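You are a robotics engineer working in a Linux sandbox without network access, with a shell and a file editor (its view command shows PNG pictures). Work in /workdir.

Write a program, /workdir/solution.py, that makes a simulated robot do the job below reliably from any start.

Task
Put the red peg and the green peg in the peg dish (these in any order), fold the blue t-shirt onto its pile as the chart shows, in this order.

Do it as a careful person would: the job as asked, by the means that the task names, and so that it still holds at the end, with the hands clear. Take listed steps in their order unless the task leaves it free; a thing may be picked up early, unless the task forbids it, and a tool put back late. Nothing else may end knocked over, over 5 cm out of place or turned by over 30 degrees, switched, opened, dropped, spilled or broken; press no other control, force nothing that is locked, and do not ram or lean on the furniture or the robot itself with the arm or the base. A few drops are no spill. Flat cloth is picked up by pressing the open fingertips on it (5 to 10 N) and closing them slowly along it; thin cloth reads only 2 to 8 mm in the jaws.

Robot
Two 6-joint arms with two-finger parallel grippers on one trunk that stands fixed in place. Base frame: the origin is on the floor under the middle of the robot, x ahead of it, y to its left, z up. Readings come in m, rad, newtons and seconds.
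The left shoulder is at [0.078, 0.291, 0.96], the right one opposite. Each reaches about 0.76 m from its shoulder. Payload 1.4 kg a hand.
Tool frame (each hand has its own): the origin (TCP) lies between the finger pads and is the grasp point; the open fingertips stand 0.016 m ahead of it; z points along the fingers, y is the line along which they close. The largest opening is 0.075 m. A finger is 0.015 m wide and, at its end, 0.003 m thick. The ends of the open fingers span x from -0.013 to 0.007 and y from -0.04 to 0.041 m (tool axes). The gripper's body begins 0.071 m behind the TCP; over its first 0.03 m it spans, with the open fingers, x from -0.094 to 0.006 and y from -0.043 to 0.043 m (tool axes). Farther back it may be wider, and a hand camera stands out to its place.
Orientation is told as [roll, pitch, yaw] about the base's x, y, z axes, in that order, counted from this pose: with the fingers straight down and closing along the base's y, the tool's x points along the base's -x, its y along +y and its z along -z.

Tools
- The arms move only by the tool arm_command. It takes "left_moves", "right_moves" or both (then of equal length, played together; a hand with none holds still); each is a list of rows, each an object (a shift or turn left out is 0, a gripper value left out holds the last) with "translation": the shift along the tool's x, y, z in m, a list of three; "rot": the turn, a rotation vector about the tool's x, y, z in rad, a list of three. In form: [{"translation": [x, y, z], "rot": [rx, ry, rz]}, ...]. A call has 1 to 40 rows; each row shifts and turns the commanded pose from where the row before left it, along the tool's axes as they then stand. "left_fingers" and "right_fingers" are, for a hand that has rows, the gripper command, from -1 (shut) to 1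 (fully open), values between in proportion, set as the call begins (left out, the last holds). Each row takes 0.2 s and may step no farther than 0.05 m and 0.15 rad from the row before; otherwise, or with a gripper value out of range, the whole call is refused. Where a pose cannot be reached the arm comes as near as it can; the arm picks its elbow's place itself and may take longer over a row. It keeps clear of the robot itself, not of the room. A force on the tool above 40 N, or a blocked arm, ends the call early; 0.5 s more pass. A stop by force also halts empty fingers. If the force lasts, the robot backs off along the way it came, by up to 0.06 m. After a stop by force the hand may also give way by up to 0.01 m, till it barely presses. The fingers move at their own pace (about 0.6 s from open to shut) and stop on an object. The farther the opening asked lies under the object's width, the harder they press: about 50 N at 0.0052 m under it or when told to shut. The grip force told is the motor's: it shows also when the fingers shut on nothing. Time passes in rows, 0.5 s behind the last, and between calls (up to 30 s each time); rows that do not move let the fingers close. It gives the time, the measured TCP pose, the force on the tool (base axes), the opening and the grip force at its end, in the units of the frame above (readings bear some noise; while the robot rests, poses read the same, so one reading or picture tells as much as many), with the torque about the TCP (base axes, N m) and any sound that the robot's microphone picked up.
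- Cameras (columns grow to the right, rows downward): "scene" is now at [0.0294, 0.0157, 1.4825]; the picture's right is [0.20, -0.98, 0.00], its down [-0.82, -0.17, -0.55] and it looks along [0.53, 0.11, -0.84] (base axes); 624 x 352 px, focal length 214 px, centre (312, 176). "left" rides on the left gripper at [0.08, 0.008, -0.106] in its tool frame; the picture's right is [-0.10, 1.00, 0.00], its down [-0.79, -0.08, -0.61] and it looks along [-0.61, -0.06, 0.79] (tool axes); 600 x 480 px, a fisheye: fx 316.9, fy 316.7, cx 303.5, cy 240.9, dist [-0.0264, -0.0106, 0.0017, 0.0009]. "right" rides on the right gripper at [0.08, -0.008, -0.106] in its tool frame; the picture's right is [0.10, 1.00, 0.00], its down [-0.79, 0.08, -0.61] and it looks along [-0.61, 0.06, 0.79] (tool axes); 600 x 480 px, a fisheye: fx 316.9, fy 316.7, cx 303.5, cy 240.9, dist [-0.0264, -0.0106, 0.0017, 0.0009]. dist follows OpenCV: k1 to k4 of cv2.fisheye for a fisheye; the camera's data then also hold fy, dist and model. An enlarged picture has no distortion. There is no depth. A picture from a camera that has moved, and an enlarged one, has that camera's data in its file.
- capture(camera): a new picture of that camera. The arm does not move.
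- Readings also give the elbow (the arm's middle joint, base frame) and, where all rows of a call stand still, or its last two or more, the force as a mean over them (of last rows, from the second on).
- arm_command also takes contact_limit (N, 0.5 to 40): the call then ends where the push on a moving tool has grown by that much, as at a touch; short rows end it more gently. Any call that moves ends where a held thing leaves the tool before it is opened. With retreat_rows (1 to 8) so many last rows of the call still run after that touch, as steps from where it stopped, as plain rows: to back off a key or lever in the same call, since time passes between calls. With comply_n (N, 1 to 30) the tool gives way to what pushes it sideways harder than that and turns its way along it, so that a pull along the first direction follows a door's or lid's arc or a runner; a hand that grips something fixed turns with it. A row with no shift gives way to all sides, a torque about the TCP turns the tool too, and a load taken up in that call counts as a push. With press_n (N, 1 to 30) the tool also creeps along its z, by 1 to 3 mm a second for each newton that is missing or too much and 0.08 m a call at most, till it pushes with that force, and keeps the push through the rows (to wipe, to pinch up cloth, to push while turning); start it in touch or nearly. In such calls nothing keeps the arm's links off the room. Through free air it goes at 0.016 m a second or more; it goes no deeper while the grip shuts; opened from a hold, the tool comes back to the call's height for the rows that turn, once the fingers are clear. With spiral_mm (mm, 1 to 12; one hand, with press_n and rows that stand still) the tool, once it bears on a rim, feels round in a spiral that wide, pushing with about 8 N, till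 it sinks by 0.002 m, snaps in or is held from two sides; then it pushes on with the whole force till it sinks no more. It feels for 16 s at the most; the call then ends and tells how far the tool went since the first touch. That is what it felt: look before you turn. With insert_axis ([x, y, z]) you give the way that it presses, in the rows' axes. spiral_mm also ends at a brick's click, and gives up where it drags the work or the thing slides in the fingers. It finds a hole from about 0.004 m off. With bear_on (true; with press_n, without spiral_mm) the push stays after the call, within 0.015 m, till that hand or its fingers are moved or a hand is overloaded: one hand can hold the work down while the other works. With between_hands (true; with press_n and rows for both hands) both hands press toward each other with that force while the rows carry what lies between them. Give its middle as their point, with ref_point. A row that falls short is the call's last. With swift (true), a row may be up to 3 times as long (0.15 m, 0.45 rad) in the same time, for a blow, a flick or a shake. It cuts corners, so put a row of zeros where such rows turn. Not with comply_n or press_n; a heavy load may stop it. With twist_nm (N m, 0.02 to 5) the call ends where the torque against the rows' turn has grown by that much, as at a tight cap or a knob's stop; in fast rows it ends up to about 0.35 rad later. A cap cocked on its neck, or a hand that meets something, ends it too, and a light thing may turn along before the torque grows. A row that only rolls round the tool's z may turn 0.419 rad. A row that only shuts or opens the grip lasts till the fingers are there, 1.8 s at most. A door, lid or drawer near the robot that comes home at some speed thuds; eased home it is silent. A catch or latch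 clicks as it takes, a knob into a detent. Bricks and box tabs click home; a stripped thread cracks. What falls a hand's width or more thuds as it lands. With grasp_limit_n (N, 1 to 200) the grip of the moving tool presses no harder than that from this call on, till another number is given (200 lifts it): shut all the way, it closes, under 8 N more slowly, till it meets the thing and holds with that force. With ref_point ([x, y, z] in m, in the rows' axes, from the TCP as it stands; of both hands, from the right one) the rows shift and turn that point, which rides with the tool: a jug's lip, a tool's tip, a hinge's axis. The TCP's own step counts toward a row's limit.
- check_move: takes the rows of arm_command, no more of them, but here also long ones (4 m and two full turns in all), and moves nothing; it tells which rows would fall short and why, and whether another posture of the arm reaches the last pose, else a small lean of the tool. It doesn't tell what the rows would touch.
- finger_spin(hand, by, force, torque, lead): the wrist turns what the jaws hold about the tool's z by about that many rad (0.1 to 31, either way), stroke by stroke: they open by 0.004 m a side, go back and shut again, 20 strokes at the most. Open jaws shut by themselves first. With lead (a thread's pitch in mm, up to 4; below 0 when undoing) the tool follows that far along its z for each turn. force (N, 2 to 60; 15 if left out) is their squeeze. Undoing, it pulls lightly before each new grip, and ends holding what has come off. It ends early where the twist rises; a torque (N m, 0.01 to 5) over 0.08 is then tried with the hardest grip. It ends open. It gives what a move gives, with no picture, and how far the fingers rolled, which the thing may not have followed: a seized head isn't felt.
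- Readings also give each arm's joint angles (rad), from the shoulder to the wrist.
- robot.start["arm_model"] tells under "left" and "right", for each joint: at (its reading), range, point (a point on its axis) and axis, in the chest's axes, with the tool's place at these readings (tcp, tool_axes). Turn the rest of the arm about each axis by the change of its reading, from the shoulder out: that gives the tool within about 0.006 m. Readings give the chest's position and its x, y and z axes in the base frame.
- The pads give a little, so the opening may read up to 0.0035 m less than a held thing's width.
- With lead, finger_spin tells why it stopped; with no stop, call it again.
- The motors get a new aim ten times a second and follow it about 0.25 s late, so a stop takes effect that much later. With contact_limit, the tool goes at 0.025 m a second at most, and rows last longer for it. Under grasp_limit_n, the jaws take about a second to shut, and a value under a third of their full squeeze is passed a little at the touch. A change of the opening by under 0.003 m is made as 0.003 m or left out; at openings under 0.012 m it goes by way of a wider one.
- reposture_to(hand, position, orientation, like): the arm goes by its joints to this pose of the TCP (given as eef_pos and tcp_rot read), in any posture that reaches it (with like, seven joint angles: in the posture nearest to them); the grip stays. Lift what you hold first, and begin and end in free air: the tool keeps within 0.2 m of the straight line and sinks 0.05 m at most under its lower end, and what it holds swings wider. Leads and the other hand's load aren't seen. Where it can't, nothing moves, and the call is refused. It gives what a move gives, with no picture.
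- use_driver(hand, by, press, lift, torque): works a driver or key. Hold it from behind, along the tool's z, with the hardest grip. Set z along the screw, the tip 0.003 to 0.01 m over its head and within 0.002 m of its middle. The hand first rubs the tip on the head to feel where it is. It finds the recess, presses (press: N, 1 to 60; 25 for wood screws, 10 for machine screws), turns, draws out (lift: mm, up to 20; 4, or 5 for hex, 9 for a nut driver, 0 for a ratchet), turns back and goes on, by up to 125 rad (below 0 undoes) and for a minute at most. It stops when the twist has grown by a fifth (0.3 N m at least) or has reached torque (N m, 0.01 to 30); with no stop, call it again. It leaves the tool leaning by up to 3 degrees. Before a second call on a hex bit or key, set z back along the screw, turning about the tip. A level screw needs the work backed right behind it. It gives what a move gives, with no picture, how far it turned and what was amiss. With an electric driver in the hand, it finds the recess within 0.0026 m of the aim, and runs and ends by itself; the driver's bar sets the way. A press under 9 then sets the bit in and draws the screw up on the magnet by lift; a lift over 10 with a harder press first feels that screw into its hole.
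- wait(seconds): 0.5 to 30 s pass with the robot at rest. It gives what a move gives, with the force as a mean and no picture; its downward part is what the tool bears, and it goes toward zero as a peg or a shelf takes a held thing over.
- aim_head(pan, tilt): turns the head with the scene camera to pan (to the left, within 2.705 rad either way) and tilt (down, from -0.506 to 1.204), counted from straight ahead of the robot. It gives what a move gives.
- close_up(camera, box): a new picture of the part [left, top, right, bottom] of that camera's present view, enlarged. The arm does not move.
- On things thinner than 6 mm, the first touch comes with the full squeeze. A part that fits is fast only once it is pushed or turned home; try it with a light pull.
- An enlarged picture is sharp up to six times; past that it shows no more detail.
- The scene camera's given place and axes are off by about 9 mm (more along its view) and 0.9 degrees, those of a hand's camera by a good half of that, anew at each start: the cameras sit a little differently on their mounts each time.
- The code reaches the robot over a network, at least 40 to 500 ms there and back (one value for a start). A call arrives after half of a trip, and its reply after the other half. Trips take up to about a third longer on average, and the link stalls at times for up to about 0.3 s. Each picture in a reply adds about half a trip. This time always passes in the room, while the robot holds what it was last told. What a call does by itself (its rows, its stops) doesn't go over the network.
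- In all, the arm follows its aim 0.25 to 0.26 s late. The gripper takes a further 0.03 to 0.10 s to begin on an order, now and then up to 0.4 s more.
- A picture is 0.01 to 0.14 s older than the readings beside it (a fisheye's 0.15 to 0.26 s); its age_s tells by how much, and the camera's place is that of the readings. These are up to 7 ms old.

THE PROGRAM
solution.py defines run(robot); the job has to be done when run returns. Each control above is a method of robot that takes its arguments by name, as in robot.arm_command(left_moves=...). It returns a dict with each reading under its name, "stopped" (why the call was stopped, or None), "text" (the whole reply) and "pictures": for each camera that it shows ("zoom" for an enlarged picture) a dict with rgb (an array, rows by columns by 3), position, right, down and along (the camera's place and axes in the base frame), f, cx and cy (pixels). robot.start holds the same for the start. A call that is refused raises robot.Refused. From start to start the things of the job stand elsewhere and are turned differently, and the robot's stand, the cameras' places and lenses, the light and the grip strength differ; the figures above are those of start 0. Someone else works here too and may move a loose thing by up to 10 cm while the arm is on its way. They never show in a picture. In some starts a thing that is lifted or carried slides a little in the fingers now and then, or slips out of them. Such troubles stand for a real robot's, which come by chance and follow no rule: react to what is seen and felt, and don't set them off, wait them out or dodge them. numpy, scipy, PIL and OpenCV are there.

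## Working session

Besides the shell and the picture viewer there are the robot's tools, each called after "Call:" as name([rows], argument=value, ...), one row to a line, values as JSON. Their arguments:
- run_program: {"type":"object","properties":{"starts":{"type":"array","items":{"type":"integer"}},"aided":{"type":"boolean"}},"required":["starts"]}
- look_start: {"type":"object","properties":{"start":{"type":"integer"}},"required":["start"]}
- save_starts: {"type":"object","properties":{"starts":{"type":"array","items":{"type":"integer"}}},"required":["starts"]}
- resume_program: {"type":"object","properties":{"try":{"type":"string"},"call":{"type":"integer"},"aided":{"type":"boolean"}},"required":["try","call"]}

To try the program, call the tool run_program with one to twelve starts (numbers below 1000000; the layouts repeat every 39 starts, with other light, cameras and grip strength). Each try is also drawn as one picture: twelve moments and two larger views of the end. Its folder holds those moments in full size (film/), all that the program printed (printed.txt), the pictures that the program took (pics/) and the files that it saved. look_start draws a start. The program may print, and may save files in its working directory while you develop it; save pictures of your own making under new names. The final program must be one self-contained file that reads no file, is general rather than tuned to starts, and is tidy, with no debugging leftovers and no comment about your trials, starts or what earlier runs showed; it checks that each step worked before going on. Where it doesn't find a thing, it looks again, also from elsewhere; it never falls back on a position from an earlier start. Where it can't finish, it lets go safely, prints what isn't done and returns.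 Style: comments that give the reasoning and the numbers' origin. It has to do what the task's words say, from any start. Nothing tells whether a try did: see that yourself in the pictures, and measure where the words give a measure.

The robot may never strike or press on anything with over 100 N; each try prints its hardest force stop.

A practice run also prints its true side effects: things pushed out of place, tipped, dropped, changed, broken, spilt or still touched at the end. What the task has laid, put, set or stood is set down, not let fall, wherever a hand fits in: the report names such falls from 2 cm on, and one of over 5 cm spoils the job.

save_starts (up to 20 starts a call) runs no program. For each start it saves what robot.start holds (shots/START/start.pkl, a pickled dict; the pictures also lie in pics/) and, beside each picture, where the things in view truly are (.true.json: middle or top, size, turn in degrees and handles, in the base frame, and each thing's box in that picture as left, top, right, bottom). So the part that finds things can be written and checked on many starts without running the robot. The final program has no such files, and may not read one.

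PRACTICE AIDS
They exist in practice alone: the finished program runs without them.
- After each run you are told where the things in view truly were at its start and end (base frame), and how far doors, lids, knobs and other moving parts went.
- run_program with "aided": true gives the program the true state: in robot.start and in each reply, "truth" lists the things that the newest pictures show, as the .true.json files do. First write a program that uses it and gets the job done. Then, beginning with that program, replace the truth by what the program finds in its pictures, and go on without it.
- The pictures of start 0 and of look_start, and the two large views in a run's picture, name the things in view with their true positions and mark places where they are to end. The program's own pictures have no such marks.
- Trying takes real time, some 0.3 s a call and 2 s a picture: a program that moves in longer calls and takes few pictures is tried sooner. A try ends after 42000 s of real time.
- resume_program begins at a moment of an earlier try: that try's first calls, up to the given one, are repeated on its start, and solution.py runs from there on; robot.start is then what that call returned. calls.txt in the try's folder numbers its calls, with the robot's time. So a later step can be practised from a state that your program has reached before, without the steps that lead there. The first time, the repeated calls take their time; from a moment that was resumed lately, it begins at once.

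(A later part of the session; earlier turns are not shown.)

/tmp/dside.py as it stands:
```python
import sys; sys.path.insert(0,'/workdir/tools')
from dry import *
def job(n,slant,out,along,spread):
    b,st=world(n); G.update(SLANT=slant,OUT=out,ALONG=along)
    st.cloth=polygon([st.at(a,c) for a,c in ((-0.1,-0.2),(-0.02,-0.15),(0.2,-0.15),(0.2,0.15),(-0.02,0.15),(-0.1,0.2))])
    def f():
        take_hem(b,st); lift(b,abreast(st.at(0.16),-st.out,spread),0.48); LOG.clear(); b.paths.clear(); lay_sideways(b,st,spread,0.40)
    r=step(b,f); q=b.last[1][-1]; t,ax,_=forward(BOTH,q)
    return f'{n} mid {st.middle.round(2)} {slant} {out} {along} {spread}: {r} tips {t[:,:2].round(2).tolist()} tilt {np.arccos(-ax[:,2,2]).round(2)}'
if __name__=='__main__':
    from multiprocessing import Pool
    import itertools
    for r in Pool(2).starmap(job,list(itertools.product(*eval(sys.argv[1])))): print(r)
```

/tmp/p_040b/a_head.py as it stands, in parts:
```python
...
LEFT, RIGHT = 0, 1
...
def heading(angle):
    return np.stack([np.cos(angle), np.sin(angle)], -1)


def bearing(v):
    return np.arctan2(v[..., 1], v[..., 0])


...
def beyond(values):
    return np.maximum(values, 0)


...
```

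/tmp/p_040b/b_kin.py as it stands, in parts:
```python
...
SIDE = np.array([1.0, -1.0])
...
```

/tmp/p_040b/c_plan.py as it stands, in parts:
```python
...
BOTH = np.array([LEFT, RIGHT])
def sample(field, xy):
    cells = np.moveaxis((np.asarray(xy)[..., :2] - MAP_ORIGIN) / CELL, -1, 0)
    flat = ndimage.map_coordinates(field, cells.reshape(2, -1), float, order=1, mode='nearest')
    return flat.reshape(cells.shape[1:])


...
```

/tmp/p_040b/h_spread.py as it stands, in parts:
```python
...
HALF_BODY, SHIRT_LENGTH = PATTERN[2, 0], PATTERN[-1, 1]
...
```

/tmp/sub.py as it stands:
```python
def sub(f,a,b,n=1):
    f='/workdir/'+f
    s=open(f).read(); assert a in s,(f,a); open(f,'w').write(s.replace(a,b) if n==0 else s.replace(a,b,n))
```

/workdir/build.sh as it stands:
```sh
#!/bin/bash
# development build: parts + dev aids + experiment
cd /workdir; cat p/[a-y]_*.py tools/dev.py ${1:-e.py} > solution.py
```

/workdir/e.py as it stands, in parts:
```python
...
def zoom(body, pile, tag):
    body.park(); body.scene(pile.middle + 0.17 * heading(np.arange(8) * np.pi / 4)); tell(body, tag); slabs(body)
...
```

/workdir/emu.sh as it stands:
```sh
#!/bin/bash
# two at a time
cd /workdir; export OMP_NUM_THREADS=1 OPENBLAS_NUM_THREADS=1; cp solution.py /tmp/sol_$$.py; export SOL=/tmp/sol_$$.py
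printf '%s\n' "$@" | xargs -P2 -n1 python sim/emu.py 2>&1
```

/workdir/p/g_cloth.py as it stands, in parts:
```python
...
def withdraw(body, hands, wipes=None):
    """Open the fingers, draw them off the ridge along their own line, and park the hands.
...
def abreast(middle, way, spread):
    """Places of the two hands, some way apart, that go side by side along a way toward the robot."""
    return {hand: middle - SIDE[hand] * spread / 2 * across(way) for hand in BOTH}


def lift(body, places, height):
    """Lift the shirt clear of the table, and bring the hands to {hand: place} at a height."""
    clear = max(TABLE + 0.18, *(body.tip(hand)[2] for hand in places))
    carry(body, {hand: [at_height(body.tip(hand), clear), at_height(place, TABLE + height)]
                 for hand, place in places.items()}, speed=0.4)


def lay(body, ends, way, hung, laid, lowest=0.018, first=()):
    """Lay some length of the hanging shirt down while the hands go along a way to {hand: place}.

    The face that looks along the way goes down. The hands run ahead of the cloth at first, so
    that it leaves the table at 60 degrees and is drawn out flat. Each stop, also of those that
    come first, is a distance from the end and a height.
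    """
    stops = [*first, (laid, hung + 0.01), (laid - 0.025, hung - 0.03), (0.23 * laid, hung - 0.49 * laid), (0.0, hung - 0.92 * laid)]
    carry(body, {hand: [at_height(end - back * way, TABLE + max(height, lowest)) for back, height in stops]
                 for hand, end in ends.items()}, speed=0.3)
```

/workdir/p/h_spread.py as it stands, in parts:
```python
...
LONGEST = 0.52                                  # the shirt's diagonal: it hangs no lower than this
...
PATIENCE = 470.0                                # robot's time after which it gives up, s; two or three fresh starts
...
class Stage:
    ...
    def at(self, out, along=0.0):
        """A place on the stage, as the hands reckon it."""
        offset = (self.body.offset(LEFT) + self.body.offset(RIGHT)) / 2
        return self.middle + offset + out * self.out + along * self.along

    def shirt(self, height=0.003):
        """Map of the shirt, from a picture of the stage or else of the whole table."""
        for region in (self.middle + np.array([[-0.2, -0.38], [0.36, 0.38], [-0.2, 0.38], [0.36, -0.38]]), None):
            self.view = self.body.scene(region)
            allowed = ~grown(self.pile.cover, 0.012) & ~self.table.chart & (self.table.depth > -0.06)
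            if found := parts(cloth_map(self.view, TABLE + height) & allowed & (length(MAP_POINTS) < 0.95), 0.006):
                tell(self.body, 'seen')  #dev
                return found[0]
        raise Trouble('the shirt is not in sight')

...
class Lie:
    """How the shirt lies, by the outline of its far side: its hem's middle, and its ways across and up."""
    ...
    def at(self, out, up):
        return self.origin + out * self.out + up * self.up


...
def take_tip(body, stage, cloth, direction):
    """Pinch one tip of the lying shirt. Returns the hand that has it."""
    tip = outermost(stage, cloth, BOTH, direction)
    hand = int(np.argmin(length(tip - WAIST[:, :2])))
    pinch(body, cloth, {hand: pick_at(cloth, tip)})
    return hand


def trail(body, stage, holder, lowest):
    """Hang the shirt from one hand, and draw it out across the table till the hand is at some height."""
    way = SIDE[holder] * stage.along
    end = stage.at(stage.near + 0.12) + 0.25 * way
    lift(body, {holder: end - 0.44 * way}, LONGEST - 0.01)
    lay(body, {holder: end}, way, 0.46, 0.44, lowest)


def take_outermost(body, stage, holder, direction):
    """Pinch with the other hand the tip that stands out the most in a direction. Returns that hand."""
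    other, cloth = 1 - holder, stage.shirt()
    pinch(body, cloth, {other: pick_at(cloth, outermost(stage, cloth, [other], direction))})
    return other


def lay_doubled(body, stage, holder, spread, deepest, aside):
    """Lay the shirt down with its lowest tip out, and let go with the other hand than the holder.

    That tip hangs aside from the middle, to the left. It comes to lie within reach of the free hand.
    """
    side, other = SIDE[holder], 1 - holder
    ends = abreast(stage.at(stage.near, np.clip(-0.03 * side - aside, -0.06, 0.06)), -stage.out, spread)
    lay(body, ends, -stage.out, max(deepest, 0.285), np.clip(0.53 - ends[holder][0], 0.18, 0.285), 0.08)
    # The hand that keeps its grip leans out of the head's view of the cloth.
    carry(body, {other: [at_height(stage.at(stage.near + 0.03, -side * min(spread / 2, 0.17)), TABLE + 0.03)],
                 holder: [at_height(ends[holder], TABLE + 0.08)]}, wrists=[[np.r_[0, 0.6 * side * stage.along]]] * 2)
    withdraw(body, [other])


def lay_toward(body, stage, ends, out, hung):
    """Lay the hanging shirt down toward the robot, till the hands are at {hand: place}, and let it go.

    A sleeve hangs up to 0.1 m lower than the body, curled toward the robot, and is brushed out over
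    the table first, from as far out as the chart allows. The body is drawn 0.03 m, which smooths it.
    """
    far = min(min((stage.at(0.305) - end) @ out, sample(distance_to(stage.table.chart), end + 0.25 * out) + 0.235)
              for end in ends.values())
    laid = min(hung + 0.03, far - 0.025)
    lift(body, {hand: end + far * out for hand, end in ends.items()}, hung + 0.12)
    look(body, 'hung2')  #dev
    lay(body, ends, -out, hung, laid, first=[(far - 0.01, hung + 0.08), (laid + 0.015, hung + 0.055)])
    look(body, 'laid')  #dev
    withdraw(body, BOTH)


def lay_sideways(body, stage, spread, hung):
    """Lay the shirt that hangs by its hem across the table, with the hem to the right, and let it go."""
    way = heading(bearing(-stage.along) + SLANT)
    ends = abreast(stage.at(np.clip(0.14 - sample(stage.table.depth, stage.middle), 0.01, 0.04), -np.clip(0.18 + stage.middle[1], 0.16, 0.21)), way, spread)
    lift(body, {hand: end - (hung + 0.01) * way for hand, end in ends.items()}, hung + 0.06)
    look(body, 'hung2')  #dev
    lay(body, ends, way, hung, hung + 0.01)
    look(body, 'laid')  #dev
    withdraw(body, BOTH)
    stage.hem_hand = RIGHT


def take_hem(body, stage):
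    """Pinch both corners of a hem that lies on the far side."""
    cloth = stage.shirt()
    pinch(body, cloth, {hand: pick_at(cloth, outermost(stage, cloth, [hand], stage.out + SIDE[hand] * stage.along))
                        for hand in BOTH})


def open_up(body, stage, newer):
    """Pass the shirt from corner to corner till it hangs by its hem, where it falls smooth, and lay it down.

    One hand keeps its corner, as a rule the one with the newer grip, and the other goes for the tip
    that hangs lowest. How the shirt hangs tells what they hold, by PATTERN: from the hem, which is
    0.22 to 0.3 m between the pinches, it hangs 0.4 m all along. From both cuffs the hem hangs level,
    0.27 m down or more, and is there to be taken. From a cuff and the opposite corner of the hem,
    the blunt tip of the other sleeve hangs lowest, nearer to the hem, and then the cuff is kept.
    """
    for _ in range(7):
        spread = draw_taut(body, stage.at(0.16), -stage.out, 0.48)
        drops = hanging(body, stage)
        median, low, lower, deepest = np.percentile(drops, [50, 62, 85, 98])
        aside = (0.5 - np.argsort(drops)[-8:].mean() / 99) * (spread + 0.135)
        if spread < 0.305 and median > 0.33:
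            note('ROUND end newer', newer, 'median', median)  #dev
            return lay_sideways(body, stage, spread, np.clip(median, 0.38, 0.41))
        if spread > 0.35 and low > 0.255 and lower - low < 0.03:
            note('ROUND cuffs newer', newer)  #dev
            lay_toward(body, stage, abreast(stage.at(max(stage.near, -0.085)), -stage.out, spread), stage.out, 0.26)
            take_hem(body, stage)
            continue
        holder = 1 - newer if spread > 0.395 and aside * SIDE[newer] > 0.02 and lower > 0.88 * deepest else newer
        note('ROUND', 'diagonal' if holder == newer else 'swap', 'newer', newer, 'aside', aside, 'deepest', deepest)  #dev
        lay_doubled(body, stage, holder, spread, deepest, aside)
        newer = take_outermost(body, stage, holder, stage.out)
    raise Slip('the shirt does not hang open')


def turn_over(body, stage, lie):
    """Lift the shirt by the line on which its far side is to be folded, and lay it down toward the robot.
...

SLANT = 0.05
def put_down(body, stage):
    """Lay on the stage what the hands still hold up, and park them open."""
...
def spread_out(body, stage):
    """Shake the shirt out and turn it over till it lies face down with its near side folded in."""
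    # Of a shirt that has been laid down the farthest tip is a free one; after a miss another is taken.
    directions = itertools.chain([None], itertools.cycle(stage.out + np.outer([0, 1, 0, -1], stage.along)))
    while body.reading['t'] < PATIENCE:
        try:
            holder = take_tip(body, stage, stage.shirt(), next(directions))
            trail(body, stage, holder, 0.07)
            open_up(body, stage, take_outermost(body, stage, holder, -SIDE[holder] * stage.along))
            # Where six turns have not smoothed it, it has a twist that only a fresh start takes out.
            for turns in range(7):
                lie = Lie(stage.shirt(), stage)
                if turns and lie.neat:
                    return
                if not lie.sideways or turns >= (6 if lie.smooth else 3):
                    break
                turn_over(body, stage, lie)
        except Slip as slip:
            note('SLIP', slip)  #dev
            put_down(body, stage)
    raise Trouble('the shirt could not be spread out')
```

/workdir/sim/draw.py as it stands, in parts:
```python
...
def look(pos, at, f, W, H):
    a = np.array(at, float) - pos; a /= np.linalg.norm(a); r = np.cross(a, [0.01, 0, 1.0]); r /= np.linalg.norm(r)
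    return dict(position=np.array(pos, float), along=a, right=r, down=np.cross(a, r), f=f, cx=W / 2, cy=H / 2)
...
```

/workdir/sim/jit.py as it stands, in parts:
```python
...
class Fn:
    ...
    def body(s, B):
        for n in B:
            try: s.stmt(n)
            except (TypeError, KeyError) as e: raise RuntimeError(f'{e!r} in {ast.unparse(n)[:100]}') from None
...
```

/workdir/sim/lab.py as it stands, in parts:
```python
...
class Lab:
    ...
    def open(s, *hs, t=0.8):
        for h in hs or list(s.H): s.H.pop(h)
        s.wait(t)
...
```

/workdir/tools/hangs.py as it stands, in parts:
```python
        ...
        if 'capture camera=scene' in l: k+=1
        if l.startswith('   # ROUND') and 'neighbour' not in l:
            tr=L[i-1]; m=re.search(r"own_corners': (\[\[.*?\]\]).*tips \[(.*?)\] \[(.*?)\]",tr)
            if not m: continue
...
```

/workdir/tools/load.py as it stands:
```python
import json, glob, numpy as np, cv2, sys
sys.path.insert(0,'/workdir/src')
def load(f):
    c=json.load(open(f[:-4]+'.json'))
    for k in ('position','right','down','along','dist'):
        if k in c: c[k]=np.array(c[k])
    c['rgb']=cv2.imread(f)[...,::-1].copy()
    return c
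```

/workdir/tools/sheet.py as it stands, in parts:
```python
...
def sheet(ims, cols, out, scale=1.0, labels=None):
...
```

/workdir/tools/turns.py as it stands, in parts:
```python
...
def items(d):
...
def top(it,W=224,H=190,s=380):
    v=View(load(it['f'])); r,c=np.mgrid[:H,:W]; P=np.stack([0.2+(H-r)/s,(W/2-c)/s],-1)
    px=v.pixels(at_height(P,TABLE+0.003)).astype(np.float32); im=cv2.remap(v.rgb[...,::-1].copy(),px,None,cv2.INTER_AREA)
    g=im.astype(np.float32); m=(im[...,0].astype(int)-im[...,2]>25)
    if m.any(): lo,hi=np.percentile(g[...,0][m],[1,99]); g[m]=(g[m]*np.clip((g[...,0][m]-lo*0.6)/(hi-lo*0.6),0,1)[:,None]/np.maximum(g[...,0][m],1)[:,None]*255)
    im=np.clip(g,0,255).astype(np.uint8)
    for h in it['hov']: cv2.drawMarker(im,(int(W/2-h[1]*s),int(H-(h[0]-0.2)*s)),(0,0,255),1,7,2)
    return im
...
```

```bash
cd /workdir; cat > /tmp/ed3.py <<'E'
from sub import sub
f='p/h_spread.py'
sub('p/g_cloth.py',"(0.23 * laid, hung - 0.49 * laid), (0.0, hung - 0.92 * laid)]","(0.23 * laid, hung - 0.49 * laid), (0.0, lowest)]")
sub('p/g_cloth.py',"TABLE + max(height, lowest))","TABLE + height)")
sub(f,"SLANT = 0.05\n","")
s=open('/workdir/'+f).read()
def cut(a,b,new=''):
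    global s
    i=s.index(a); j=s.index(b,i); s=s[:i]+new+s[j:]
cut('def lay_sideways','def take_hem','''def lay_sideways(body, stage, spread):
    """Lay the shirt that hangs by its hem across the table, with the hem to the right, and let it go.

    Its middle line lies 0.14 m behind the table's edge if it can, so that only a sleeve hangs over.
    """
    way, hung = heading(bearing(-stage.along) + 0.05), SHIRT_LENGTH - 0.028
    end = stage.at(np.clip(0.14 - sample(stage.table.depth, stage.middle), 0.015, 0.04), -np.clip(0.19 + stage.middle[1], 0.17, 0.21))
    lift(body, abreast(end - (hung + 0.045) * way, way, spread), hung + 0.055)
    look(body, 'hung2')  #dev
    lay(body, abreast(end, way, spread), way, hung, hung + 0.022)
    look(body, 'laid')  #dev
    withdraw(body, BOTH)
    stage.hem_hand = RIGHT


''')
s=s.replace("return lay_sideways(body, stage, spread, np.clip(median, 0.38, 0.41))","return lay_sideways(body, stage, spread)")
s=s.replace('''            lay_toward(body, stage, abreast(stage.at(max(stage.near, -0.085)), -stage.out, spread), stage.out, 0.26)
''','''            end = stage.at(max(stage.near, -0.085))
            short = beyond(end[0] - 0.295)          # so much less is laid flat, to keep the hem within reach
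            lay_toward(body, stage, abreast(end, -stage.out, spread), stage.out, 0.26 + 0.35 * short, 0.29 - short)
''')
s=s.replace("def lay_toward(body, stage, ends, out, hung):","def lay_toward(body, stage, ends, out, hung, most=LONGEST):")
s=s.replace("laid = min(hung + 0.03, far - 0.025)","laid = min(hung + 0.03, far - 0.025, most)")
cut("    side, other = SIDE[holder], 1 - holder\n    ends = abreast(stage.at(stage.near, np.clip","    # The hand that keeps",'''    side, other, near = SIDE[holder], 1 - holder, stage.at(stage.near)[0]
    shift = np.clip(-side * (0.03 + 0.6 * beyond(near - 0.3)) - aside, -0.07, 0.07)
    ends = abreast(stage.at(stage.near, shift), -stage.out, spread)
    lay(body, ends, -stage.out, max(deepest, 0.285), np.clip(0.53 - near, 0.16, 0.285), 0.08)
''')
cut("    while body.reading['t'] < PATIENCE:\n        try:\n            holder","        except Slip as slip",'''    turns = None
    while body.reading['t'] < PATIENCE:
        try:
            cloth = stage.shirt()
            lie = None if turns is None else Lie(cloth, stage)
            if turns and lie.neat:
                return
            # Where some turns have not smoothed it, it has a twist that only a fresh start takes out.
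            if lie and lie.sideways and turns < (6 if lie.smooth else 3):
                turns += 1
                turn_over(body, stage, lie)
            else:
                turns, holder = None, take_tip(body, stage, cloth, next(directions))
                trail(body, stage, holder, 0.07)
                open_up(body, stage, take_outermost(body, stage, holder, -SIDE[holder] * stage.along))
                turns = 0
''')
open('/workdir/'+f,'w').write(s)
E
PYTHONPATH=/tmp python /tmp/ed3.py; sed -i 's/lay_sideways(b,st,spread,0.40)/lay_sideways(b,st,spread)/' /tmp/dside.py;  OMP_NUM_THREADS=1 python /tmp/dside.py "([0,1,2,3,6,7,12,16,24,37],[0.05],[0.0],[0],[0.22,0.28])"; sed -n '/^def spread_out/,$p' p/h_spread.py; cat sim/emu.py | head -150
```

```text
0 mid [0.47 0.  ] 0.05 0.0 0 0.22: 17 . . . gap  min 39 [] tips [[0.4, -0.19], [0.62, -0.18]] tilt [0.35 0.44]
0 mid [0.47 0.  ] 0.05 0.0 0 0.28: 37 11 . . gap  min 37 [] tips [[0.37, -0.2], [0.65, -0.18]] tilt [0.27 0.54]
1 mid [0.44 0.  ] 0.05 0.0 0 0.22: . . . . gap  min 39 [] tips [[0.37, -0.19], [0.59, -0.18]] tilt [0.29 0.47]
1 mid [0.44 0.  ] 0.05 0.0 0 0.28: 18 . . . gap  min 39 [] tips [[0.34, -0.2], [0.62, -0.18]] tilt [0.31 0.47]
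2 mid [0.38 0.  ] 0.05 0.0 0 0.22: . . . . gap  min 15 [] tips [[0.28, -0.19], [0.51, -0.18]] tilt [0.6  0.27]
2 mid [0.38 0.  ] 0.05 0.0 0 0.28: . . . . gap  min 38 [] tips [[0.26, -0.2], [0.53, -0.18]] tilt [0.57 0.17]
3 mid [0.38 0.06] 0.05 0.0 0 0.22: . . . . gap  min 22 [] tips [[0.28, -0.15], [0.51, -0.15]] tilt [0.12 0.47]
3 mid [0.38 0.06] 0.05 0.0 0 0.28: . . . . gap  min 19 [] tips [[0.25, -0.16], [0.53, -0.14]] tilt [0.07 0.4 ]
6 mid [0.4 0. ] 0.05 0.0 0 0.22: . 20 . . gap  min 11 [] tips [[0.33, -0.18], [0.55, -0.19]] tilt [1.23 0.26]
6 mid [0.4 0. ] 0.05 0.0 0 0.28: . . . . gap  min 38 [] tips [[0.3, -0.2], [0.58, -0.18]] tilt [0.58 0.28]
7 mid [0.44 0.  ] 0.05 0.0 0 0.22: . . . . gap  min 39 [] tips [[0.36, -0.19], [0.58, -0.18]] tilt [0.27 0.47]
7 mid [0.44 0.  ] 0.05 0.0 0 0.28: 15 . . . gap  min 35 [] tips [[0.33, -0.2], [0.61, -0.18]] tilt [0.38 0.42]
12 mid [0.38 0.  ] 0.05 0.0 0 0.22: . . . . gap  min 38 [] tips [[0.29, -0.19], [0.5, -0.18]] tilt [0.57 0.18]
12 mid [0.38 0.  ] 0.05 0.0 0 0.28: . . . . gap  min 18 [] tips [[0.25, -0.19], [0.54, -0.19]] tilt [0.78 0.55]
16 mid [0.38 0.05] 0.05 0.0 0 0.22: . . . . gap  min 29 [] tips [[0.29, -0.17], [0.5, -0.16]] tilt [0.24 0.45]
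16 mid [0.38 0.05] 0.05 0.0 0 0.28: . . . . gap  min 28 [] tips [[0.25, -0.17], [0.53, -0.16]] tilt [0.56 0.47]
24 mid [0.4 0. ] 0.05 0.0 0 0.22: . . . . gap  min 39 [] tips [[0.32, -0.19], [0.54, -0.18]] tilt [0.64 0.2 ]
24 mid [0.4 0. ] 0.05 0.0 0 0.28: . . . . gap  min 38 [] tips [[0.29, -0.2], [0.57, -0.18]] tilt [0.57 0.26]
37 mid [0.38 0.03] 0.05 0.0 0 0.22: . . . . gap  min 37 [] tips [[0.28, -0.18], [0.51, -0.17]] tilt [0.2  0.32]
37 mid [0.38 0.03] 0.05 0.0 0 0.28: . . . . gap  min 20 [] tips [[0.26, -0.19], [0.53, -0.17]] tilt [0.08 0.52]
def spread_out(body, stage):
    """Shake the shirt out and turn it over till it lies face down with its near side folded in."""
    # Of a shirt that has been laid down the farthest tip is a free one; after a miss another is taken.
    directions = itertools.chain([None], itertools.cycle(stage.out + np.outer([0, 1, 0, -1], stage.along)))
    turns = None
    while body.reading['t'] < PATIENCE:
        try:
            cloth = stage.shirt()
            lie = None if turns is None else Lie(cloth, stage)
            if turns and lie.neat:
                return
            # Where some turns have not smoothed it, it has a twist that only a fresh start takes out.
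            if lie and lie.sideways and turns < (6 if lie.smooth else 3):
                turns += 1
                turn_over(body, stage, lie)
            else:
                turns, holder = None, take_tip(body, stage, cloth, next(directions))
                trail(body, stage, holder, 0.07)
                open_up(body, stage, take_outermost(body, stage, holder, -SIDE[holder] * stage.along))
                turns = 0
        except Slip as slip:
            note('SLIP', slip)  #dev
            put_down(body, stage)
    raise Trouble('the shirt could not be spread out')


# local stand-in for the robot: soft arms, pegs, cloth, simple pictures
import numpy as np, cv2, json, os, sys, pickle, time
sys.path[:0] = ['/workdir/sim', '/workdir/tools']
from draw import *
import cloth, prog
from scipy.spatial.transform import Rotation as Rot
G = {}; exec(open('/workdir/sim/frozen.py').read(), G); forward, inverse, HANDS, DOWN, BOTH, STIFF = (G[k] for k in ('forward', 'inverse', 'HANDS', 'DOWN', 'BOTH', 'STIFFNESS'))
QLO = np.array([-2.583, -1.536, 0.035, -1.536, 0.035, -2.059]); QHI = np.array([3.019, 2.059, 3.054, 1.536, 3.107, 2.059])
def Rz(a): return Rot.from_euler('z', a).as_matrix()
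LAYOUTS = pickle.load(open('/workdir/sim/layouts.pkl', 'rb')) if os.path.exists('/workdir/sim/layouts.pkl') else {}
class Emu:
    class Refused(Exception): pass
    def __init__(s, n, out=None, shirt='heap', live=True, **cp):
        s.L = L = pickle.loads(pickle.dumps(LAYOUTS[n % 39])); s.rg = rg = np.random.default_rng(n); s.out = out; s.n = 0; s.t = 0.0; s.live = live; s.awake = 0.0; s.wake = 0; s.notes = []
        s.st0 = pickle.load(open(f'/workdir/shots/{n % 39}/start.pkl', 'rb'))
        s.cmd = [(np.array(s.st0[h + '_eef_pos']), Rot.from_euler('xyz', s.st0[h + '_tcp_rot']).as_matrix() @ DOWN) for h in HANDS]
        s.qc = np.array([inverse(h, *s.cmd[h]) for h in BOTH]); s.q = s.qc.copy(); s.qf = s.qc.copy(); s.ql = s.qc.copy()
        s.off = rg.normal(size=(2, 6)) * [0.005, 0.006, 0.008, 0.025, 0.025, 0.03]; s.sag = rg.normal(size=(2, 6, 6)) * 0.003
        s.lo = -np.array([5, 11, 18, 5, 9, 7]) * 1e-3 * rg.uniform(0.6, 1.3, (2, 6)); s.hi = np.array([4, 17, 7, 14, 6, 7]) * 1e-3 * rg.uniform(0.6, 1.3, (2, 6))
        s.w = np.full(2, 0.075); s.wc = s.w.copy(); s.F = np.zeros((2, 3)); s.pull = np.zeros((2, 3)); s.hold = [None, None]; s.pan, s.tilt = s.st0['head pan, tilt']
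        s.cerr = {c: (rg.normal(size=3) * (0.0055 if c == 'scene' else 0.003), Rot.from_rotvec(rg.normal(size=3) * (0.009 if c == 'scene' else 0.005)).as_matrix()) for c in ('scene', 'left', 'right')}
        s.pegs = [[np.r_[p[:2], 0.748], Rz(p[2])] for p in L['pegs']]
        s.lasttip = np.zeros((2, 2, 2)); s.cl = Cloth(**cp); s.setboxes(); c = L['heap']
        if isinstance(shirt, str):
            X = np.load('/workdir/sim/heap.npy'); s.cl.x[:, :3] = X @ Rz(c[2]).T + [c[0], c[1], 0]
        elif isinstance(shirt, tuple): s.cl.place(np.array(shirt[:2]), shirt[2], *shirt[3:]); s.cl.settle(0.2)
        s.start = s.reply(); s.start['pictures'] = {c: s.picture(c) for c in ('scene', 'left', 'right')}; s.start['truth'] = s.truth()
    def setboxes(s):
        L = s.L; a, d = L['front']; u = np.array([np.cos(a), np.sin(a), 0]); s.table = (u * (d + 0.39) + [0, 0, 0.72], (0.78, 1.7, 0.04), a)
        s.pile = (np.r_[L['pile'][:2], 0.761], (0.189, 0.229, 0.042), L['pile'][2]); c = L['chart']; s.chart = (np.r_[np.array(c[:2]) + 0.05 * np.array([np.cos(c[2]), np.sin(c[2])]), 0.87], (0.02, 0.42, 0.26), c[2])
        s.cl.boxes([s.table, s.pile, (np.r_[L['dish'][:2], 0.755], (0.13, 0.12, 0.03), L['dish'][2]), s.chart, ((-0.1, 0, 0.885), (0.514, 0.82, 0.02), 0)])
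    def true(s, q=None):
        q = s.q if q is None else q; return forward(BOTH, q + s.off + np.einsum('hij,hj->hi', s.sag, q - [0, .6, 1.6, .7, 1.57, 0]))
    def truth(s):
        X = s.cl.x[:, :3].astype(float)
        return [dict(name='blue t-shirt', centre=X.mean(0).round(3).tolist(), top_z=round(X[:, 2].max(), 3), own_corners=[X[KEY[k]].round(3).tolist() for k in ('H1', 'H2', 'S2', 'S1')], neck=((X[KEY['N1']] + X[KEY['N2']]) / 2).round(3).tolist())] + [dict(name=n, centre=np.round(s.L[k][:2], 3).tolist(), turn_deg=round(np.degrees(s.L[k][2]))) for n, k in (('folded blue t-shirt', 'pile'), ('peg dish', 'dish'))]
    def reply(s, stopped=None):
        p, R, _ = forward(BOTH, s.q); r = dict(t=round(s.t, 1), stopped=stopped, text=stopped or '', pictures={}); s.n += 1
        for h, k in enumerate(HANDS):
            r[k + '_eef_pos'] = p[h].round(4).tolist(); r[k + '_tcp_rot'] = Rot.from_matrix(R[h] @ DOWN.T).as_euler('xyz').round(3).tolist()
            r[k + '_contact_force'] = (s.F[h] + s.rg.normal(size=3) * 1.5).round(1).tolist(); r[k + '_gripper_width'] = round(float(s.w[h]), 4)
        return r
    def inside(s, box, p, m=0.0): return np.all(abs(Rz(box[2]).T @ (p - box[0]))[:2] < np.array(box[1][:2]) / 2 + m)
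    def floor(s, p): return 0.782 if s.inside(s.pile, p, -0.012) else 0.74 if s.inside(s.table, p) else 0.0
    def say(s, m):
        if not s.notes or s.notes[-1][1] != m: s.notes.append((round(s.t, 1), m))
    def tick(s):
        dt = 0.05; s.t += dt; old = s.true(); s.ql += (s.qc - s.ql) * 0.3; s.qf = np.clip(s.qf, s.ql - s.hi, s.ql - s.lo); q = s.qf.copy(); s.F[:] = 0
        for h in BOTH:
            z = forward(h, q[h] + 1e-4 * np.vstack([np.zeros(6), np.eye(6)]))[0]; q[h] += ((z[1:] - z[0]) / 1e-4) @ s.pull[h] / STIFF * 0.5
        s.pull *= 0.8
        p, R, B = s.true(q); tip = p + 0.016 * R[..., 2]
        for h in BOTH:
            pen = s.floor(tip[h]) + 0.001 + 0.007 * abs(R[h, 2, 0]) - tip[h, 2]
            if pen > 0:
                z = forward(h, q[h] + 1e-4 * np.vstack([np.zeros(6), np.eye(6)]))[0][:, 2]; J = (z[1:] - z[0]) / 1e-4; f = pen / (J @ (J / STIFF)); q[h] += f * J / STIFF; s.F[h, 2] = f
            if B[h, 2:, 2].min() - 0.018 < 0.738: s.say('body on the table')
            for b in B[h, :3]:
                if s.inside(s.chart, b, 0.01) and b[2] < 1.0: s.say('hit the chart')
        s.q = q; p, R, B = s.true(); w0 = s.w.copy(); A = []
        s.pushed(p, R)
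        for h in BOTH:
            t = p[h] + 0.016 * R[h, :, 2]
            if s.F[h, 2] > 2.5 and s.floor(t) > 0.75 and not s.hold[h] and s.w[h] > 0.06:
                t0 = old[0][h] + 0.016 * old[1][h, :, 2]; a = Rot.from_matrix(R[h] @ old[1][h].T).as_rotvec()[2]; b = s.L['pile']
                b[0], b[1] = t[:2] + Rz(a)[:2, :2] @ (np.array(b[:2]) - t0[:2]); b[2] += a; s.setboxes()
        if G2['arm_gaps'](*G2['forward'](BOTH, s.qc)[2]).min() < 0.0: s.say('arms meet')
        for h in BOTH:
            tip = p[h] + 0.016 * R[h, :, 2]; H = s.hold[h]
            if H is None and s.wc[h] < 0.005 and s.w[h] > 0.012: H = s.hold[h] = s.grab(h, p[h], R[h])
            s.w[h] += np.clip(max(s.wc[h], H['w'] if H else 0) - s.w[h], -0.125 * dt, 0.125 * dt)
            if H and s.wc[h] > 0.005 and s.w[h] > H['w'] + 0.004:
                if 'peg' in H:
                    g = s.pegs[H['peg']]; s.say(f'peg let go {1000 * (g[0][2] - 0.748):.0f} mm up'); g[0][2] = 0.75; g[1] = Rz(np.arctan2(g[1][1, 0], g[1][0, 0]))
                s.hold[h] = H = None
            if H and 'peg' in H: s.pegs[H['peg']] = [p[h] + R[h] @ H['p'], R[h] @ H['R']]
            if H and 'ai' in H:
                f = lambda w: np.clip((H['w0'] - w) / (H['w0'] - H['w']), 0, 1); loc = lambda k: H['a'] + (H['b'] - H['a']) * [k, k, np.sqrt(max(0, 1 - (1 - k) ** 2))]
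                A.append((H['ai'], H['aw'], old[0][h] + loc(f(w0[h])) @ old[1][h].T, p[h] + loc(f(s.w[h])) @ R[h].T))
        if A: s.wake = 12
        if s.wake and s.live:
            s.awake += dt
            if A:
                ai, aw, a0, a1 = (np.concatenate([a[k] for a in A]) for k in range(4)); a0, a1 = v4(a0), v4(a1); ai = np.ascontiguousarray(ai.ravel(), 'i'); aw = v4(aw)
                for k in range(5): s.cl.step(ai, aw, a0 + (a1 - a0) * np.float32(k / 5), a0 + (a1 - a0) * np.float32((k + 1) / 5))
            else: s.cl.settle(dt)
            s.wake -= 1 if s.cl.vmax < 0.05 else 0.3; s.wake = max(s.wake, 0)
            if len(A) == 2:
                uv = [UV[a[0]].mean((0, 1)) for a in A]; d = np.linalg.norm(p[0] + 0.012 * R[0, :, 2] - p[1] - 0.012 * R[1, :, 2]); over = d - (np.linalg.norm(uv[0] - uv[1]) - 0.012)
                if over > 0: u = (p[1] - p[0]) / d; s.F[0] += u * over * 250; s.F[1] -= u * over * 250; s.pull += 0.2 * np.array([u, -u]) * over * 400
                if over > 0.05: s.say('overstretched')
        if s.out and s.wake and round(s.t * 20) % 20 == 0 and os.environ.get('FILM'): cv2.imwrite(f'{s.out}/film_{s.t:05.0f}.png', s.render(look(np.array([1.1, -0.5, 1.35]), (0.38, 0, 0.85), 480, 480, 360), 480, 360, chart=False)[..., ::-1])
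    def pushed(s, p, R):
        for key, half, c2 in (('pile', np.array([0.0945, 0.1145]), 0.0064), ('dish', np.array([0.065, 0.06]), 0.003)):
            b = s.L[key]; moved = False
            for it in range(6):
                for h in BOTH:
                    for g in (-1, 1):
                        t = p[h] + R[h] @ [0, g * s.w[h] / 2, 0.016]; Q = Rz(b[2])[:2, :2]; l = Q.T @ (t[:2] - b[:2]); pen = half + 0.004 - abs(l); k = np.argmin(pen)
                        if t[2] > 0.772 or pen.min() <= 0 or pen.min() > 0.02 or (key == 'dish' and s.w[h] < 0.05 and s.hold[h]): continue
                        n = -np.sign(l[k]) * Q[:, k]; v = t[:2] - s.lasttip[h, int(g > 0)]; r = t[:2] - b[:2]; rp = np.array([-r[1], r[0]]); M = np.eye(2) + np.outer(rp, rp) / c2
                        f = np.linalg.solve(M, v * pen[k] / (v @ n)) if it == 0 and v @ n > 0.5 * np.linalg.norm(v) + 1e-9 else n * pen[k] / (n @ M @ n)
                        if key == 'pile':
                            X = s.cl.x; on = s.inside(s.pile, X[:, :3].mean(0)) and X[:, 2].mean() > 0.78
                            if on: X[:, :2] = (X[:, :2] - b[:2]) @ Rz(rp @ f / c2)[:2, :2].T + b[:2] + f
                        else:
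                            for g_ in s.pegs:
                                if np.linalg.norm(g_[0][:2] - b[:2]) < 0.06: g_[0][:2] += f
                        b[0] += f[0]; b[1] += f[1]; b[2] += rp @ f / c2; moved = True
            if moved: s.setboxes()
        s.lasttip = np.array([[(p[h] + R[h] @ [0, g * s.w[h] / 2, 0.016])[:2] for g in (-1, 1)] for h in BOTH])
    def grab(s, h, p, R):
        for k, (c, Q) in enumerate(s.pegs):
            d = R.T @ (c - p)
            u = R.T @ Q[:, 0]; e = d + u * np.clip(-(d - [0, 0, 0.008]) @ u, -0.03, 0.03)
            if abs(e[1]) < s.w[h] / 2 - 0.004 and abs(e[0]) < 0.01 and -0.02 < e[2] < 0.02:
                d[1] = 0; return dict(peg=k, p=d, R=R.T @ Q, w=0.016)
        tip = p + 0.016 * R[:, 2]; w = s.w[h]; us = np.linspace(-0.5, 0.5, 9) * w
        if tip[2] > s.floor(tip) + 0.012: return None
        on = [u for u in us if s.cl.hits(tip + u * R[:, 1])]
        if len(on) < 3 or s.F[h, 2] < 1.5: s.say('pinch missed'); return None
        ai, aw, a, b, nl = [], [], [], [], []; span = (on[-1] - on[0]) * 0.75
        for f in (-1, -0.45, 0.45, 1):
            for dx in (-0.003, 0.003):
                o = tip + ((on[0] + on[-1]) / 2 + f * span * 0.48) * R[:, 1] + dx * R[:, 0]; hit = s.cl.hits(o); nl.append(len(hit))
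                for j, (t, wt, z) in enumerate(hit):
                    ai.append(T[t]); aw.append([*wt, 0.3]); a.append(R.T @ (np.r_[o[:2], z] - p)); b.append([dx, np.sign(f) * (j + 0.55) * s.cl.th, 0.016 - 0.003 - (1 - abs(f)) * span / 2])
        return dict(ai=np.array(ai), aw=np.array(aw), a=np.array(a), b=np.array(b), w0=w, w=min(0.0016 * np.mean(nl), 0.011))
    def arm_command(s, **kw):
        k = 3 if kw.get('swift') else 1; n = max(len(kw.get(h + '_moves', [])) for h in HANDS); assert 1 <= n <= 40; s.idle(0.2)
        for h, name in enumerate(HANDS):
            if name + '_fingers' in kw: assert -1 <= kw[name + '_fingers'] <= 1; s.wc[h] = (kw[name + '_fingers'] + 1) * 0.0375
        for i in range(n):
            q0 = s.qc.copy(); q1 = q0.copy()
            for h, name in enumerate(HANDS):
                if name + '_moves' not in kw: continue
                r = kw[name + '_moves'][i]; assert np.linalg.norm(r['translation']) <= 0.05 * k and np.linalg.norm(r['rot']) <= 0.15 * k, r
                p, R = s.cmd[h]; s.cmd[h] = (p + R @ r['translation'], R @ Rot.from_rotvec(r['rot']).as_matrix()); q1[h] = np.clip(inverse(h, *s.cmd[h]), QLO, QHI)
                e = forward(h, q1[h])
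                if np.linalg.norm(e[0] - s.cmd[h][0]) > 0.002 or abs(e[1] - s.cmd[h][1]).max() > 0.02: s.say('out of reach')
            for j in range(4): s.qc = q0 + (q1 - q0) * (j + 1) / 4; s.tick()
        s.idle(0.5)
        while n == 1 and any(abs(max(s.wc[h], s.hold[h]['w'] if s.hold[h] else 0) - s.w[h]) > 1e-4 for h in BOTH): s.tick()
        return s.reply()
    def idle(s, t):
        for _ in range(round(t * 20)): s.tick()
    def wait(s, seconds): s.idle(seconds); return s.reply()
    def aim_head(s, pan, tilt): s.pan, s.tilt = pan, tilt; s.idle(1); return s.reply()
    def reposture_to(s, hand, position, orientation, like=None):
        h = HANDS.index(hand); s.cmd[h] = (np.array(position), Rot.from_euler('xyz', orientation).as_matrix() @ DOWN); s.qc[h] = inverse(h, *s.cmd[h]); s.idle(2); return s.reply()
```

```bash
cd /workdir; sed -i "1s/END = [0-9]*/END = $(( $(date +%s) + 10800 ))/" e.py; ./build.sh; sed -n '150,260p' sim/emu.py | grep -n -E "TB|environ|argv"; time (TB=330 EMU="dict(kc=30,Lb=.009,yld=4)" timeout 570 ./emu.sh 5 10 | tail -20); python /tmp/flow.py /tmp/emu/5 /tmp/emu/10
```

```text
41:    src = open(os.environ.get('SOL', '/workdir/solution.py')).read()
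42:    for n in map(int, sys.argv[1:]):
43:        out = os.environ.get('OUT', f'/tmp/emu/{n}'); os.system(f'rm -rf {out}; mkdir -p {out}'); os.chdir(out); t = time.time()
44:        e = Emu(n, out, **eval(os.environ.get('EMU', '{}'))); g = {'EMU': e}; exec(compile(src, 'solution.py', 'exec'), g); g['run'](e); e.idle(1); e.capture('scene')
46:        print(n, f't={e.t:.0f} awake {e.awake:.0f} calls {e.n} real {time.time() - t:.0f}', e.notes, 'pegs', [int(1000 * np.linalg.norm(p[0][:2] - e.L['dish'][:2])) for p in e.pegs], log[log.index('Traceback'):][-int(os.environ.get('TB', 400)):] if 'Traceback' in log else '', flush=True)
u/5 stage@36 (24,-) re(44,-) (44,32) DIAG (44,32) DIAG (44,32) SWAP (44,64) DIAG (32,64) DIAG (32,32) DIAG (32,32) DIAG (32,32) !the shirt does not hang open! (44,-) (44,38) DIAG (0,38) end 262.2
/10 stage@39 (28,-) re(98,-) (98,60) DIAG (48,60) DIAG (48,0) re(48,32) DIAG (32,32) DIAG (32,18) re(32,60) DIAG (40,60) DIAG (40,96) DIAG !the cloth is out of reach! (-,0) re(-,60) (48,60) end 249.2
real	9m30.030s
user	0m0.017s
sys	0m0.004s
```

```bash
cd /workdir; ls /tmp/emu/5 | head; grep -E "ROUND|# hung|TRUE hung|hover" /tmp/emu/5/log.txt | sed -n '3,60p' | cut -c1-330
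```

```text
001_left.png
001_right.png
001_scene.png
004_scene.png
006_left.png
012_left.png
018_scene.png
020_left.png
026_left.png
031_scene.png
   # hung 0.282 median 0.11 profile [0.206 0.246 0.27  0.282 0.274 0.19  0.17  0.146 0.134 0.122 0.106 0.094 0.078 0.066 0.074 0.09  0.094 0.042 0.    0.   ] spread 0.2295
   # TRUE hung {'own_corners': [[0.543, 0.112, 1.197], [0.576, 0.117, 1.156], [0.479, -0.098, 1.161], [0.53, 0.134, 0.951]], 'neck': [0.572, 0.133, 1.185], 'lies_open': None, 'top_z': np.float64(1.249), 'size': None, 'centre': [0.538, 0.055, 1.145], 'yaw': None} tips [0.538 0.113 1.222] [ 0.54  -0.117  1.215]
   # ROUND diagonal newer 1 aside 0.1094 deepest 0.282
   # hover 0 [0.448 0.064] closing 90.0 tilt 0.0
   # hung 0.346 median 0.182 profile [0.    0.    0.046 0.074 0.09  0.122 0.17  0.286 0.306 0.318 0.33  0.338 0.338 0.346 0.338 0.338 0.322 0.102 0.09  0.078] spread 0.3364
   # TRUE hung {'own_corners': [[0.531, 0.032, 0.991], [0.532, -0.119, 0.952], [0.531, -0.215, 1.148], [0.587, 0.176, 1.207]], 'neck': [0.512, 0.052, 1.124], 'lies_open': None, 'top_z': np.float64(1.237), 'size': None, 'centre': [0.538, -0.007, 1.117], 'yaw': None} tips [0.544 0.166 1.215] [ 0.54  -0.171  1.22 ]
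   # ROUND diagonal newer 0 aside -0.0893 deepest 0.346
   # hover 1 [ 0.39  -0.066] closing 76.2921 tilt 0.0
   # hung 0.326 median 0.158 profile [0.    0.    0.062 0.15  0.218 0.242 0.266 0.278 0.294 0.31  0.318 0.33  0.278 0.162 0.134 0.114 0.082 0.054 0.    0.   ] spread 0.416
   # TRUE hung {'own_corners': [[0.55, -0.077, 1.121], [0.538, -0.22, 1.214], [0.504, -0.034, 0.94], [0.583, 0.204, 1.22]], 'neck': [0.531, 0.168, 1.093], 'lies_open': None, 'top_z': np.float64(1.24), 'size': None, 'centre': [0.528, 0.017, 1.146], 'yaw': None} tips [0.541 0.206 1.22 ] [ 0.545 -0.21   1.215]
   # ROUND swap newer 1 aside -0.0271 deepest 0.3261
   # hover 1 [ 0.336 -0.052] closing 102.8571 tilt 0.0
   # hung 0.258 median 0.128 profile [0.    0.    0.    0.058 0.07  0.082 0.094 0.102 0.114 0.114 0.138 0.154 0.162 0.166 0.17  0.21  0.238 0.254 0.258 0.254] spread 0.2601
   # TRUE hung {'own_corners': [[0.534, -0.147, 1.174], [0.531, -0.2, 1.067], [0.535, -0.147, 1.222], [0.581, 0.131, 1.238]], 'neck': [0.594, 0.065, 1.176], 'lies_open': None, 'top_z': np.float64(1.246), 'size': None, 'centre': [0.523, -0.04, 1.155], 'yaw': None} tips [0.541 0.132 1.224] [ 0.541 -0.128  1.226]
   # ROUND diagonal newer 1 aside -0.1704 deepest 0.258
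   # hover 0 [0.344 0.164] closing 90.0 tilt 0.0
   # hung 0.242 median 0.138 profile [0.    0.    0.07  0.082 0.094 0.106 0.118 0.13  0.138 0.138 0.134 0.138 0.142 0.142 0.158 0.178 0.214 0.23  0.242 0.238] spread 0.2801
   # TRUE hung {'own_corners': [[0.534, -0.161, 1.181], [0.537, -0.201, 1.06], [0.532, -0.158, 1.219], [0.557, 0.177, 1.235]], 'neck': [0.629, 0.04, 1.1], 'lies_open': None, 'top_z': np.float64(1.245), 'size': None, 'centre': [0.532, -0.049, 1.14], 'yaw': None} tips [0.541 0.143 1.222] [ 0.541 -0.137  1.224]
   # ROUND diagonal newer 0 aside -0.1834 deepest 0.242
   # hover 1 [0.39  0.064] closing 102.8571 tilt 0.15
   # hung 0.398 median 0.128 profile [0.    0.    0.    0.034 0.042 0.054 0.086 0.118 0.138 0.198 0.238 0.258 0.29  0.33  0.346 0.358 0.394 0.394 0.    0.   ] spread 0.2735
   # TRUE hung {'own_corners': [[0.498, -0.074, 1.029], [0.488, -0.096, 0.933], [0.471, -0.069, 1.065], [0.544, 0.156, 1.255]], 'neck': [0.556, -0.078, 1.227], 'lies_open': None, 'top_z': np.float64(1.255), 'size': None, 'centre': [0.53, -0.029, 1.099], 'yaw': None} tips [0.547 0.144 1.218] [ 0.551 -0.129  1.214]
   # ROUND diagonal newer 1 aside -0.1431 deepest 0.398
   # hover 0 [ 0.332 -0.026] closing 90.0 tilt 0.3
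   # hung 0.27 median 0.15 profile [0.    0.    0.    0.054 0.082 0.098 0.118 0.13  0.146 0.174 0.194 0.238 0.258 0.27  0.262 0.254 0.226 0.202 0.158 0.   ] spread 0.3035
   # TRUE hung {'own_corners': [[0.589, 0.041, 1.193], [0.584, 0.16, 1.211], [0.598, 0.018, 1.166], [0.569, -0.057, 0.926]], 'neck': [0.517, -0.155, 1.161], 'lies_open': None, 'top_z': np.float64(1.234), 'size': None, 'centre': [0.542, 0.007, 1.144], 'yaw': None} tips [0.546 0.16  1.217] [ 0.549 -0.143  1.214]
   # ROUND diagonal newer 0 aside -0.077 deepest 0.27
   # hover 1 [ 0.414 -0.048] closing 90.0 tilt 0.0
   # hover 0 [0.478 0.096] closing 90.0 tilt 0.0
   # hover 1 [0.448 0.122] closing 167.1429 tilt 0.525
   # hung 0.262 median 0.118 profile [0.262 0.258 0.246 0.238 0.242 0.242 0.226 0.186 0.166 0.134 0.102 0.034 0.034 0.03  0.03  0.034 0.038 0.038 0.03  0.   ] spread 0.1535
   # TRUE hung {'own_corners': [[0.526, 0.076, 1.024], [0.566, 0.173, 1.032], [0.508, 0.048, 1.046], [0.535, -0.106, 1.208]], 'neck': [0.591, 0.039, 1.189], 'lies_open': None, 'top_z': np.float64(1.234), 'size': None, 'centre': [0.548, 0.072, 1.126], 'yaw': None} tips [0.544 0.086 1.218] [ 0.543 -0.067  1.214]
   # ROUND diagonal newer 1 aside 0.1264 deepest 0.262
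   # hover 0 [0.42  0.018] closing 77.1429 tilt 0.0
```

```bash
cd /workdir; mkdir -p /tmp/emu/5/pics; cp /tmp/emu/5/*zoom* /tmp/emu/5/pics/; python tools/turns.py view/a.png 'hung|pick' /tmp/emu/5; grep -n -B3 -A22 "ROUND swap" /tmp/emu/5/log.txt | cut -c1-260
```

```text
329-   # hung 0.326 median 0.158 profile [0.    0.    0.062 0.15  0.218 0.242 0.266 0.278 0.294 0.31  0.318 0.33  0.278 0.162 0.134 0.114 0.082 0.054 0.    0.   ] spread 0.416
330- 90 t=None cpu 0.1 real 1 close_up camera=scene box=[158, 25, 466, 198]
331-   # TRUE hung {'own_corners': [[0.55, -0.077, 1.121], [0.538, -0.22, 1.214], [0.504, -0.034, 0.94], [0.583, 0.204, 1.22]], 'neck': [0.531, 0.168, 1.093], 'lies_open': None, 'top_z': np.float64(1.24), 'size': None, 'centre': [0.528, 0.017, 1.146], 'yaw': N
332:   # ROUND swap newer 1 aside -0.0271 deepest 0.3261
333-   # lead fault 0.0006
334- 91 t=116.0 cpu 0.2 real 8 arm_command left_moves=9 right_moves=9 swift=True
335-      l p=[0.289 0.196 0.836] F=[1.1, 0.9, -2.6] w=0.0044
336-      r p=[ 0.288 -0.206  0.836] F=[1.1, -0.6, -2.7] w=0.0032
337-   # lag mm [4. 1. 4.] [ 4. -2.  5.] mrad [ 5. 13.  9. -7. -6.  9.] [  3.  18.   8.  -7. -12.   4.]
338-   # lead fault 0.0016
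339- 92 t=117.3 cpu 0.1 real 3 arm_command left_moves=3 right_moves=3 swift=True
340-      l p=[0.281 0.204 0.829] F=[-0.7, 0.9, -1.2] w=0.0044
341-      r p=[ 0.31  -0.165  0.784] F=[-0.1, -2.8, 0.6] w=0.0032
342-   # lag mm [-1. -0. -2.] [-3. -2.  1.] mrad [ -7. -11.   7.  -6.  -9.  -9.] [  5.  19. -25.  15.   9.   8.]
343- 93 t=118.6 cpu 0.0 real 3 arm_command right_moves=3 right_fingers=-0.2
344-      r p=[ 0.31  -0.165  0.783] F=[-1.1, -1.4, -1.4] w=0.03
345-   # lag mm [-3. -2.  1.] mrad [  3.  16. -23.  13.   5.   4.]
346-   # lead fault 0.0003
347- 94 t=119.7 cpu 0.0 real 2 arm_command right_moves=2
348-      r p=[ 0.308 -0.145  0.831] F=[-0.9, 0.8, 3.9] w=0.03
349-   # lag mm [-4. -7. -8.] mrad [  3. -14. -24.  15. -12.   5.]
350-   # transit fault 0.0
351- 95 t=121.6 cpu 0.1 real 4 arm_command right_moves=6 swift=True
352-      r p=[ 0.163 -0.474  1.039] F=[-1.6, 1.3, -1.8] w=0.03
353-   # lag mm [ 3. -5. -1.] mrad [-11. -16.   6.  14. -14. -10.]
354- 96 t=None cpu 0.0 real 1 close_up camera=scene box=[193, 132, 430, 261]Traceback (most recent call last):
  File "/workdir/tools/turns.py", line 43, in <module>
    if it['tag'] in('lie','pick','strip'): im=top(it)
                                              ~~~^^^^
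  File "/workdir/tools/turns.py", line 27, in top
    v=View(load(it['f'])); r,c=np.mgrid[:H,:W]; P=np.stack([0.2+(H-r)/s,(W/2-c)/s],-1)
           ~~~~^^^^^^^^^
  File "/workdir/tools/load.py", line 4, in load
    c=json.load(open(f[:-4]+'.json'))
                ~~~~^^^^^^^^^^^^^^^^
FileNotFoundError: [Errno 2] No such file or directory: '/tmp/emu/5/pics/041_zoom.json'
```

View /workdir/view/a.png

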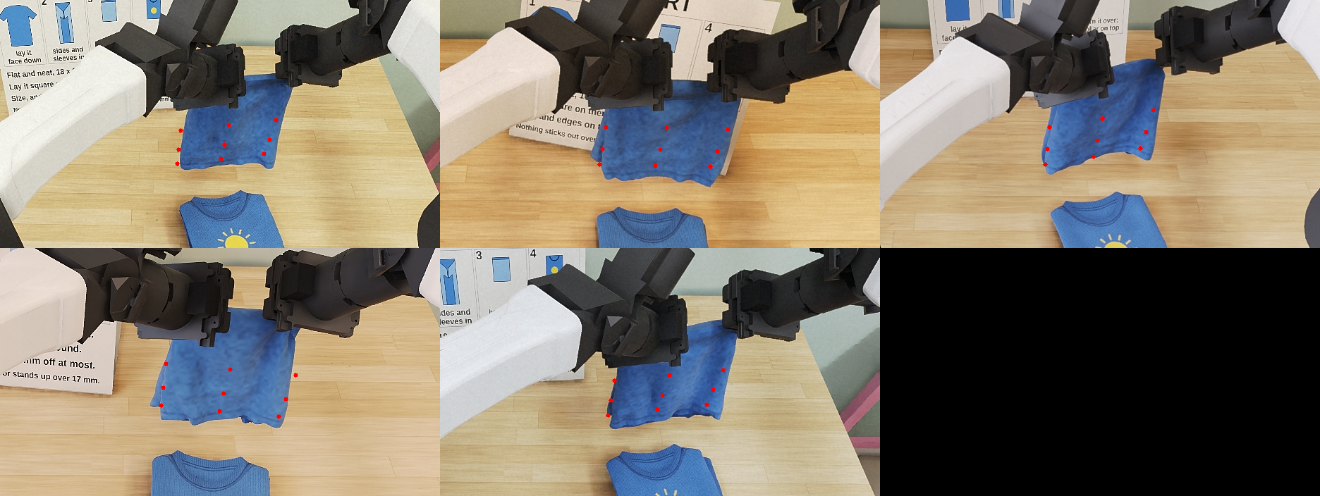

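```bash
cd /workdir; python - <<'E'
import sys,glob,cv2,numpy as np; sys.path.insert(0,'tools'); import prog
fs=sorted(glob.glob('/tmp/emu/5/*zoom.png'))[2:20]; T=[]
for f in fs:
    im=cv2.resize(cv2.imread(f),(224,126),interpolation=cv2.INTER_AREA); cv2.putText(im,f[-12:-9],(2,11),0,0.4,(0,0,255),1); T.append(im)
prog.sheet(T,6,'view/b.png',1)
from turns import *
T=[]
for d in sorted(glob.glob('keep/040_start*')):
    for it in items(d):
        if it['tag']=='pick' and 'neighbour' in it['more']:
            im=top(it); m=re.search(r"own_corners': (\[\[.*?\]\])",it['true'])
            for k,c in enumerate(eval(m.group(1)) if m else []): cv2.circle(im,(int(112-c[1]*380),int(190-(c[0]-0.2)*380)),3,(0,255,0) if k<2 else (255,0,255),2)
            cv2.putText(im,f"{d[-3:]}:{it['t']:.0f}",(2,11),0,0.4,(0,0,0),1); T.append(im)
prog.sheet(T[:36],6,'view/a.png',1); print(len(T))
E
```

```text
40
```

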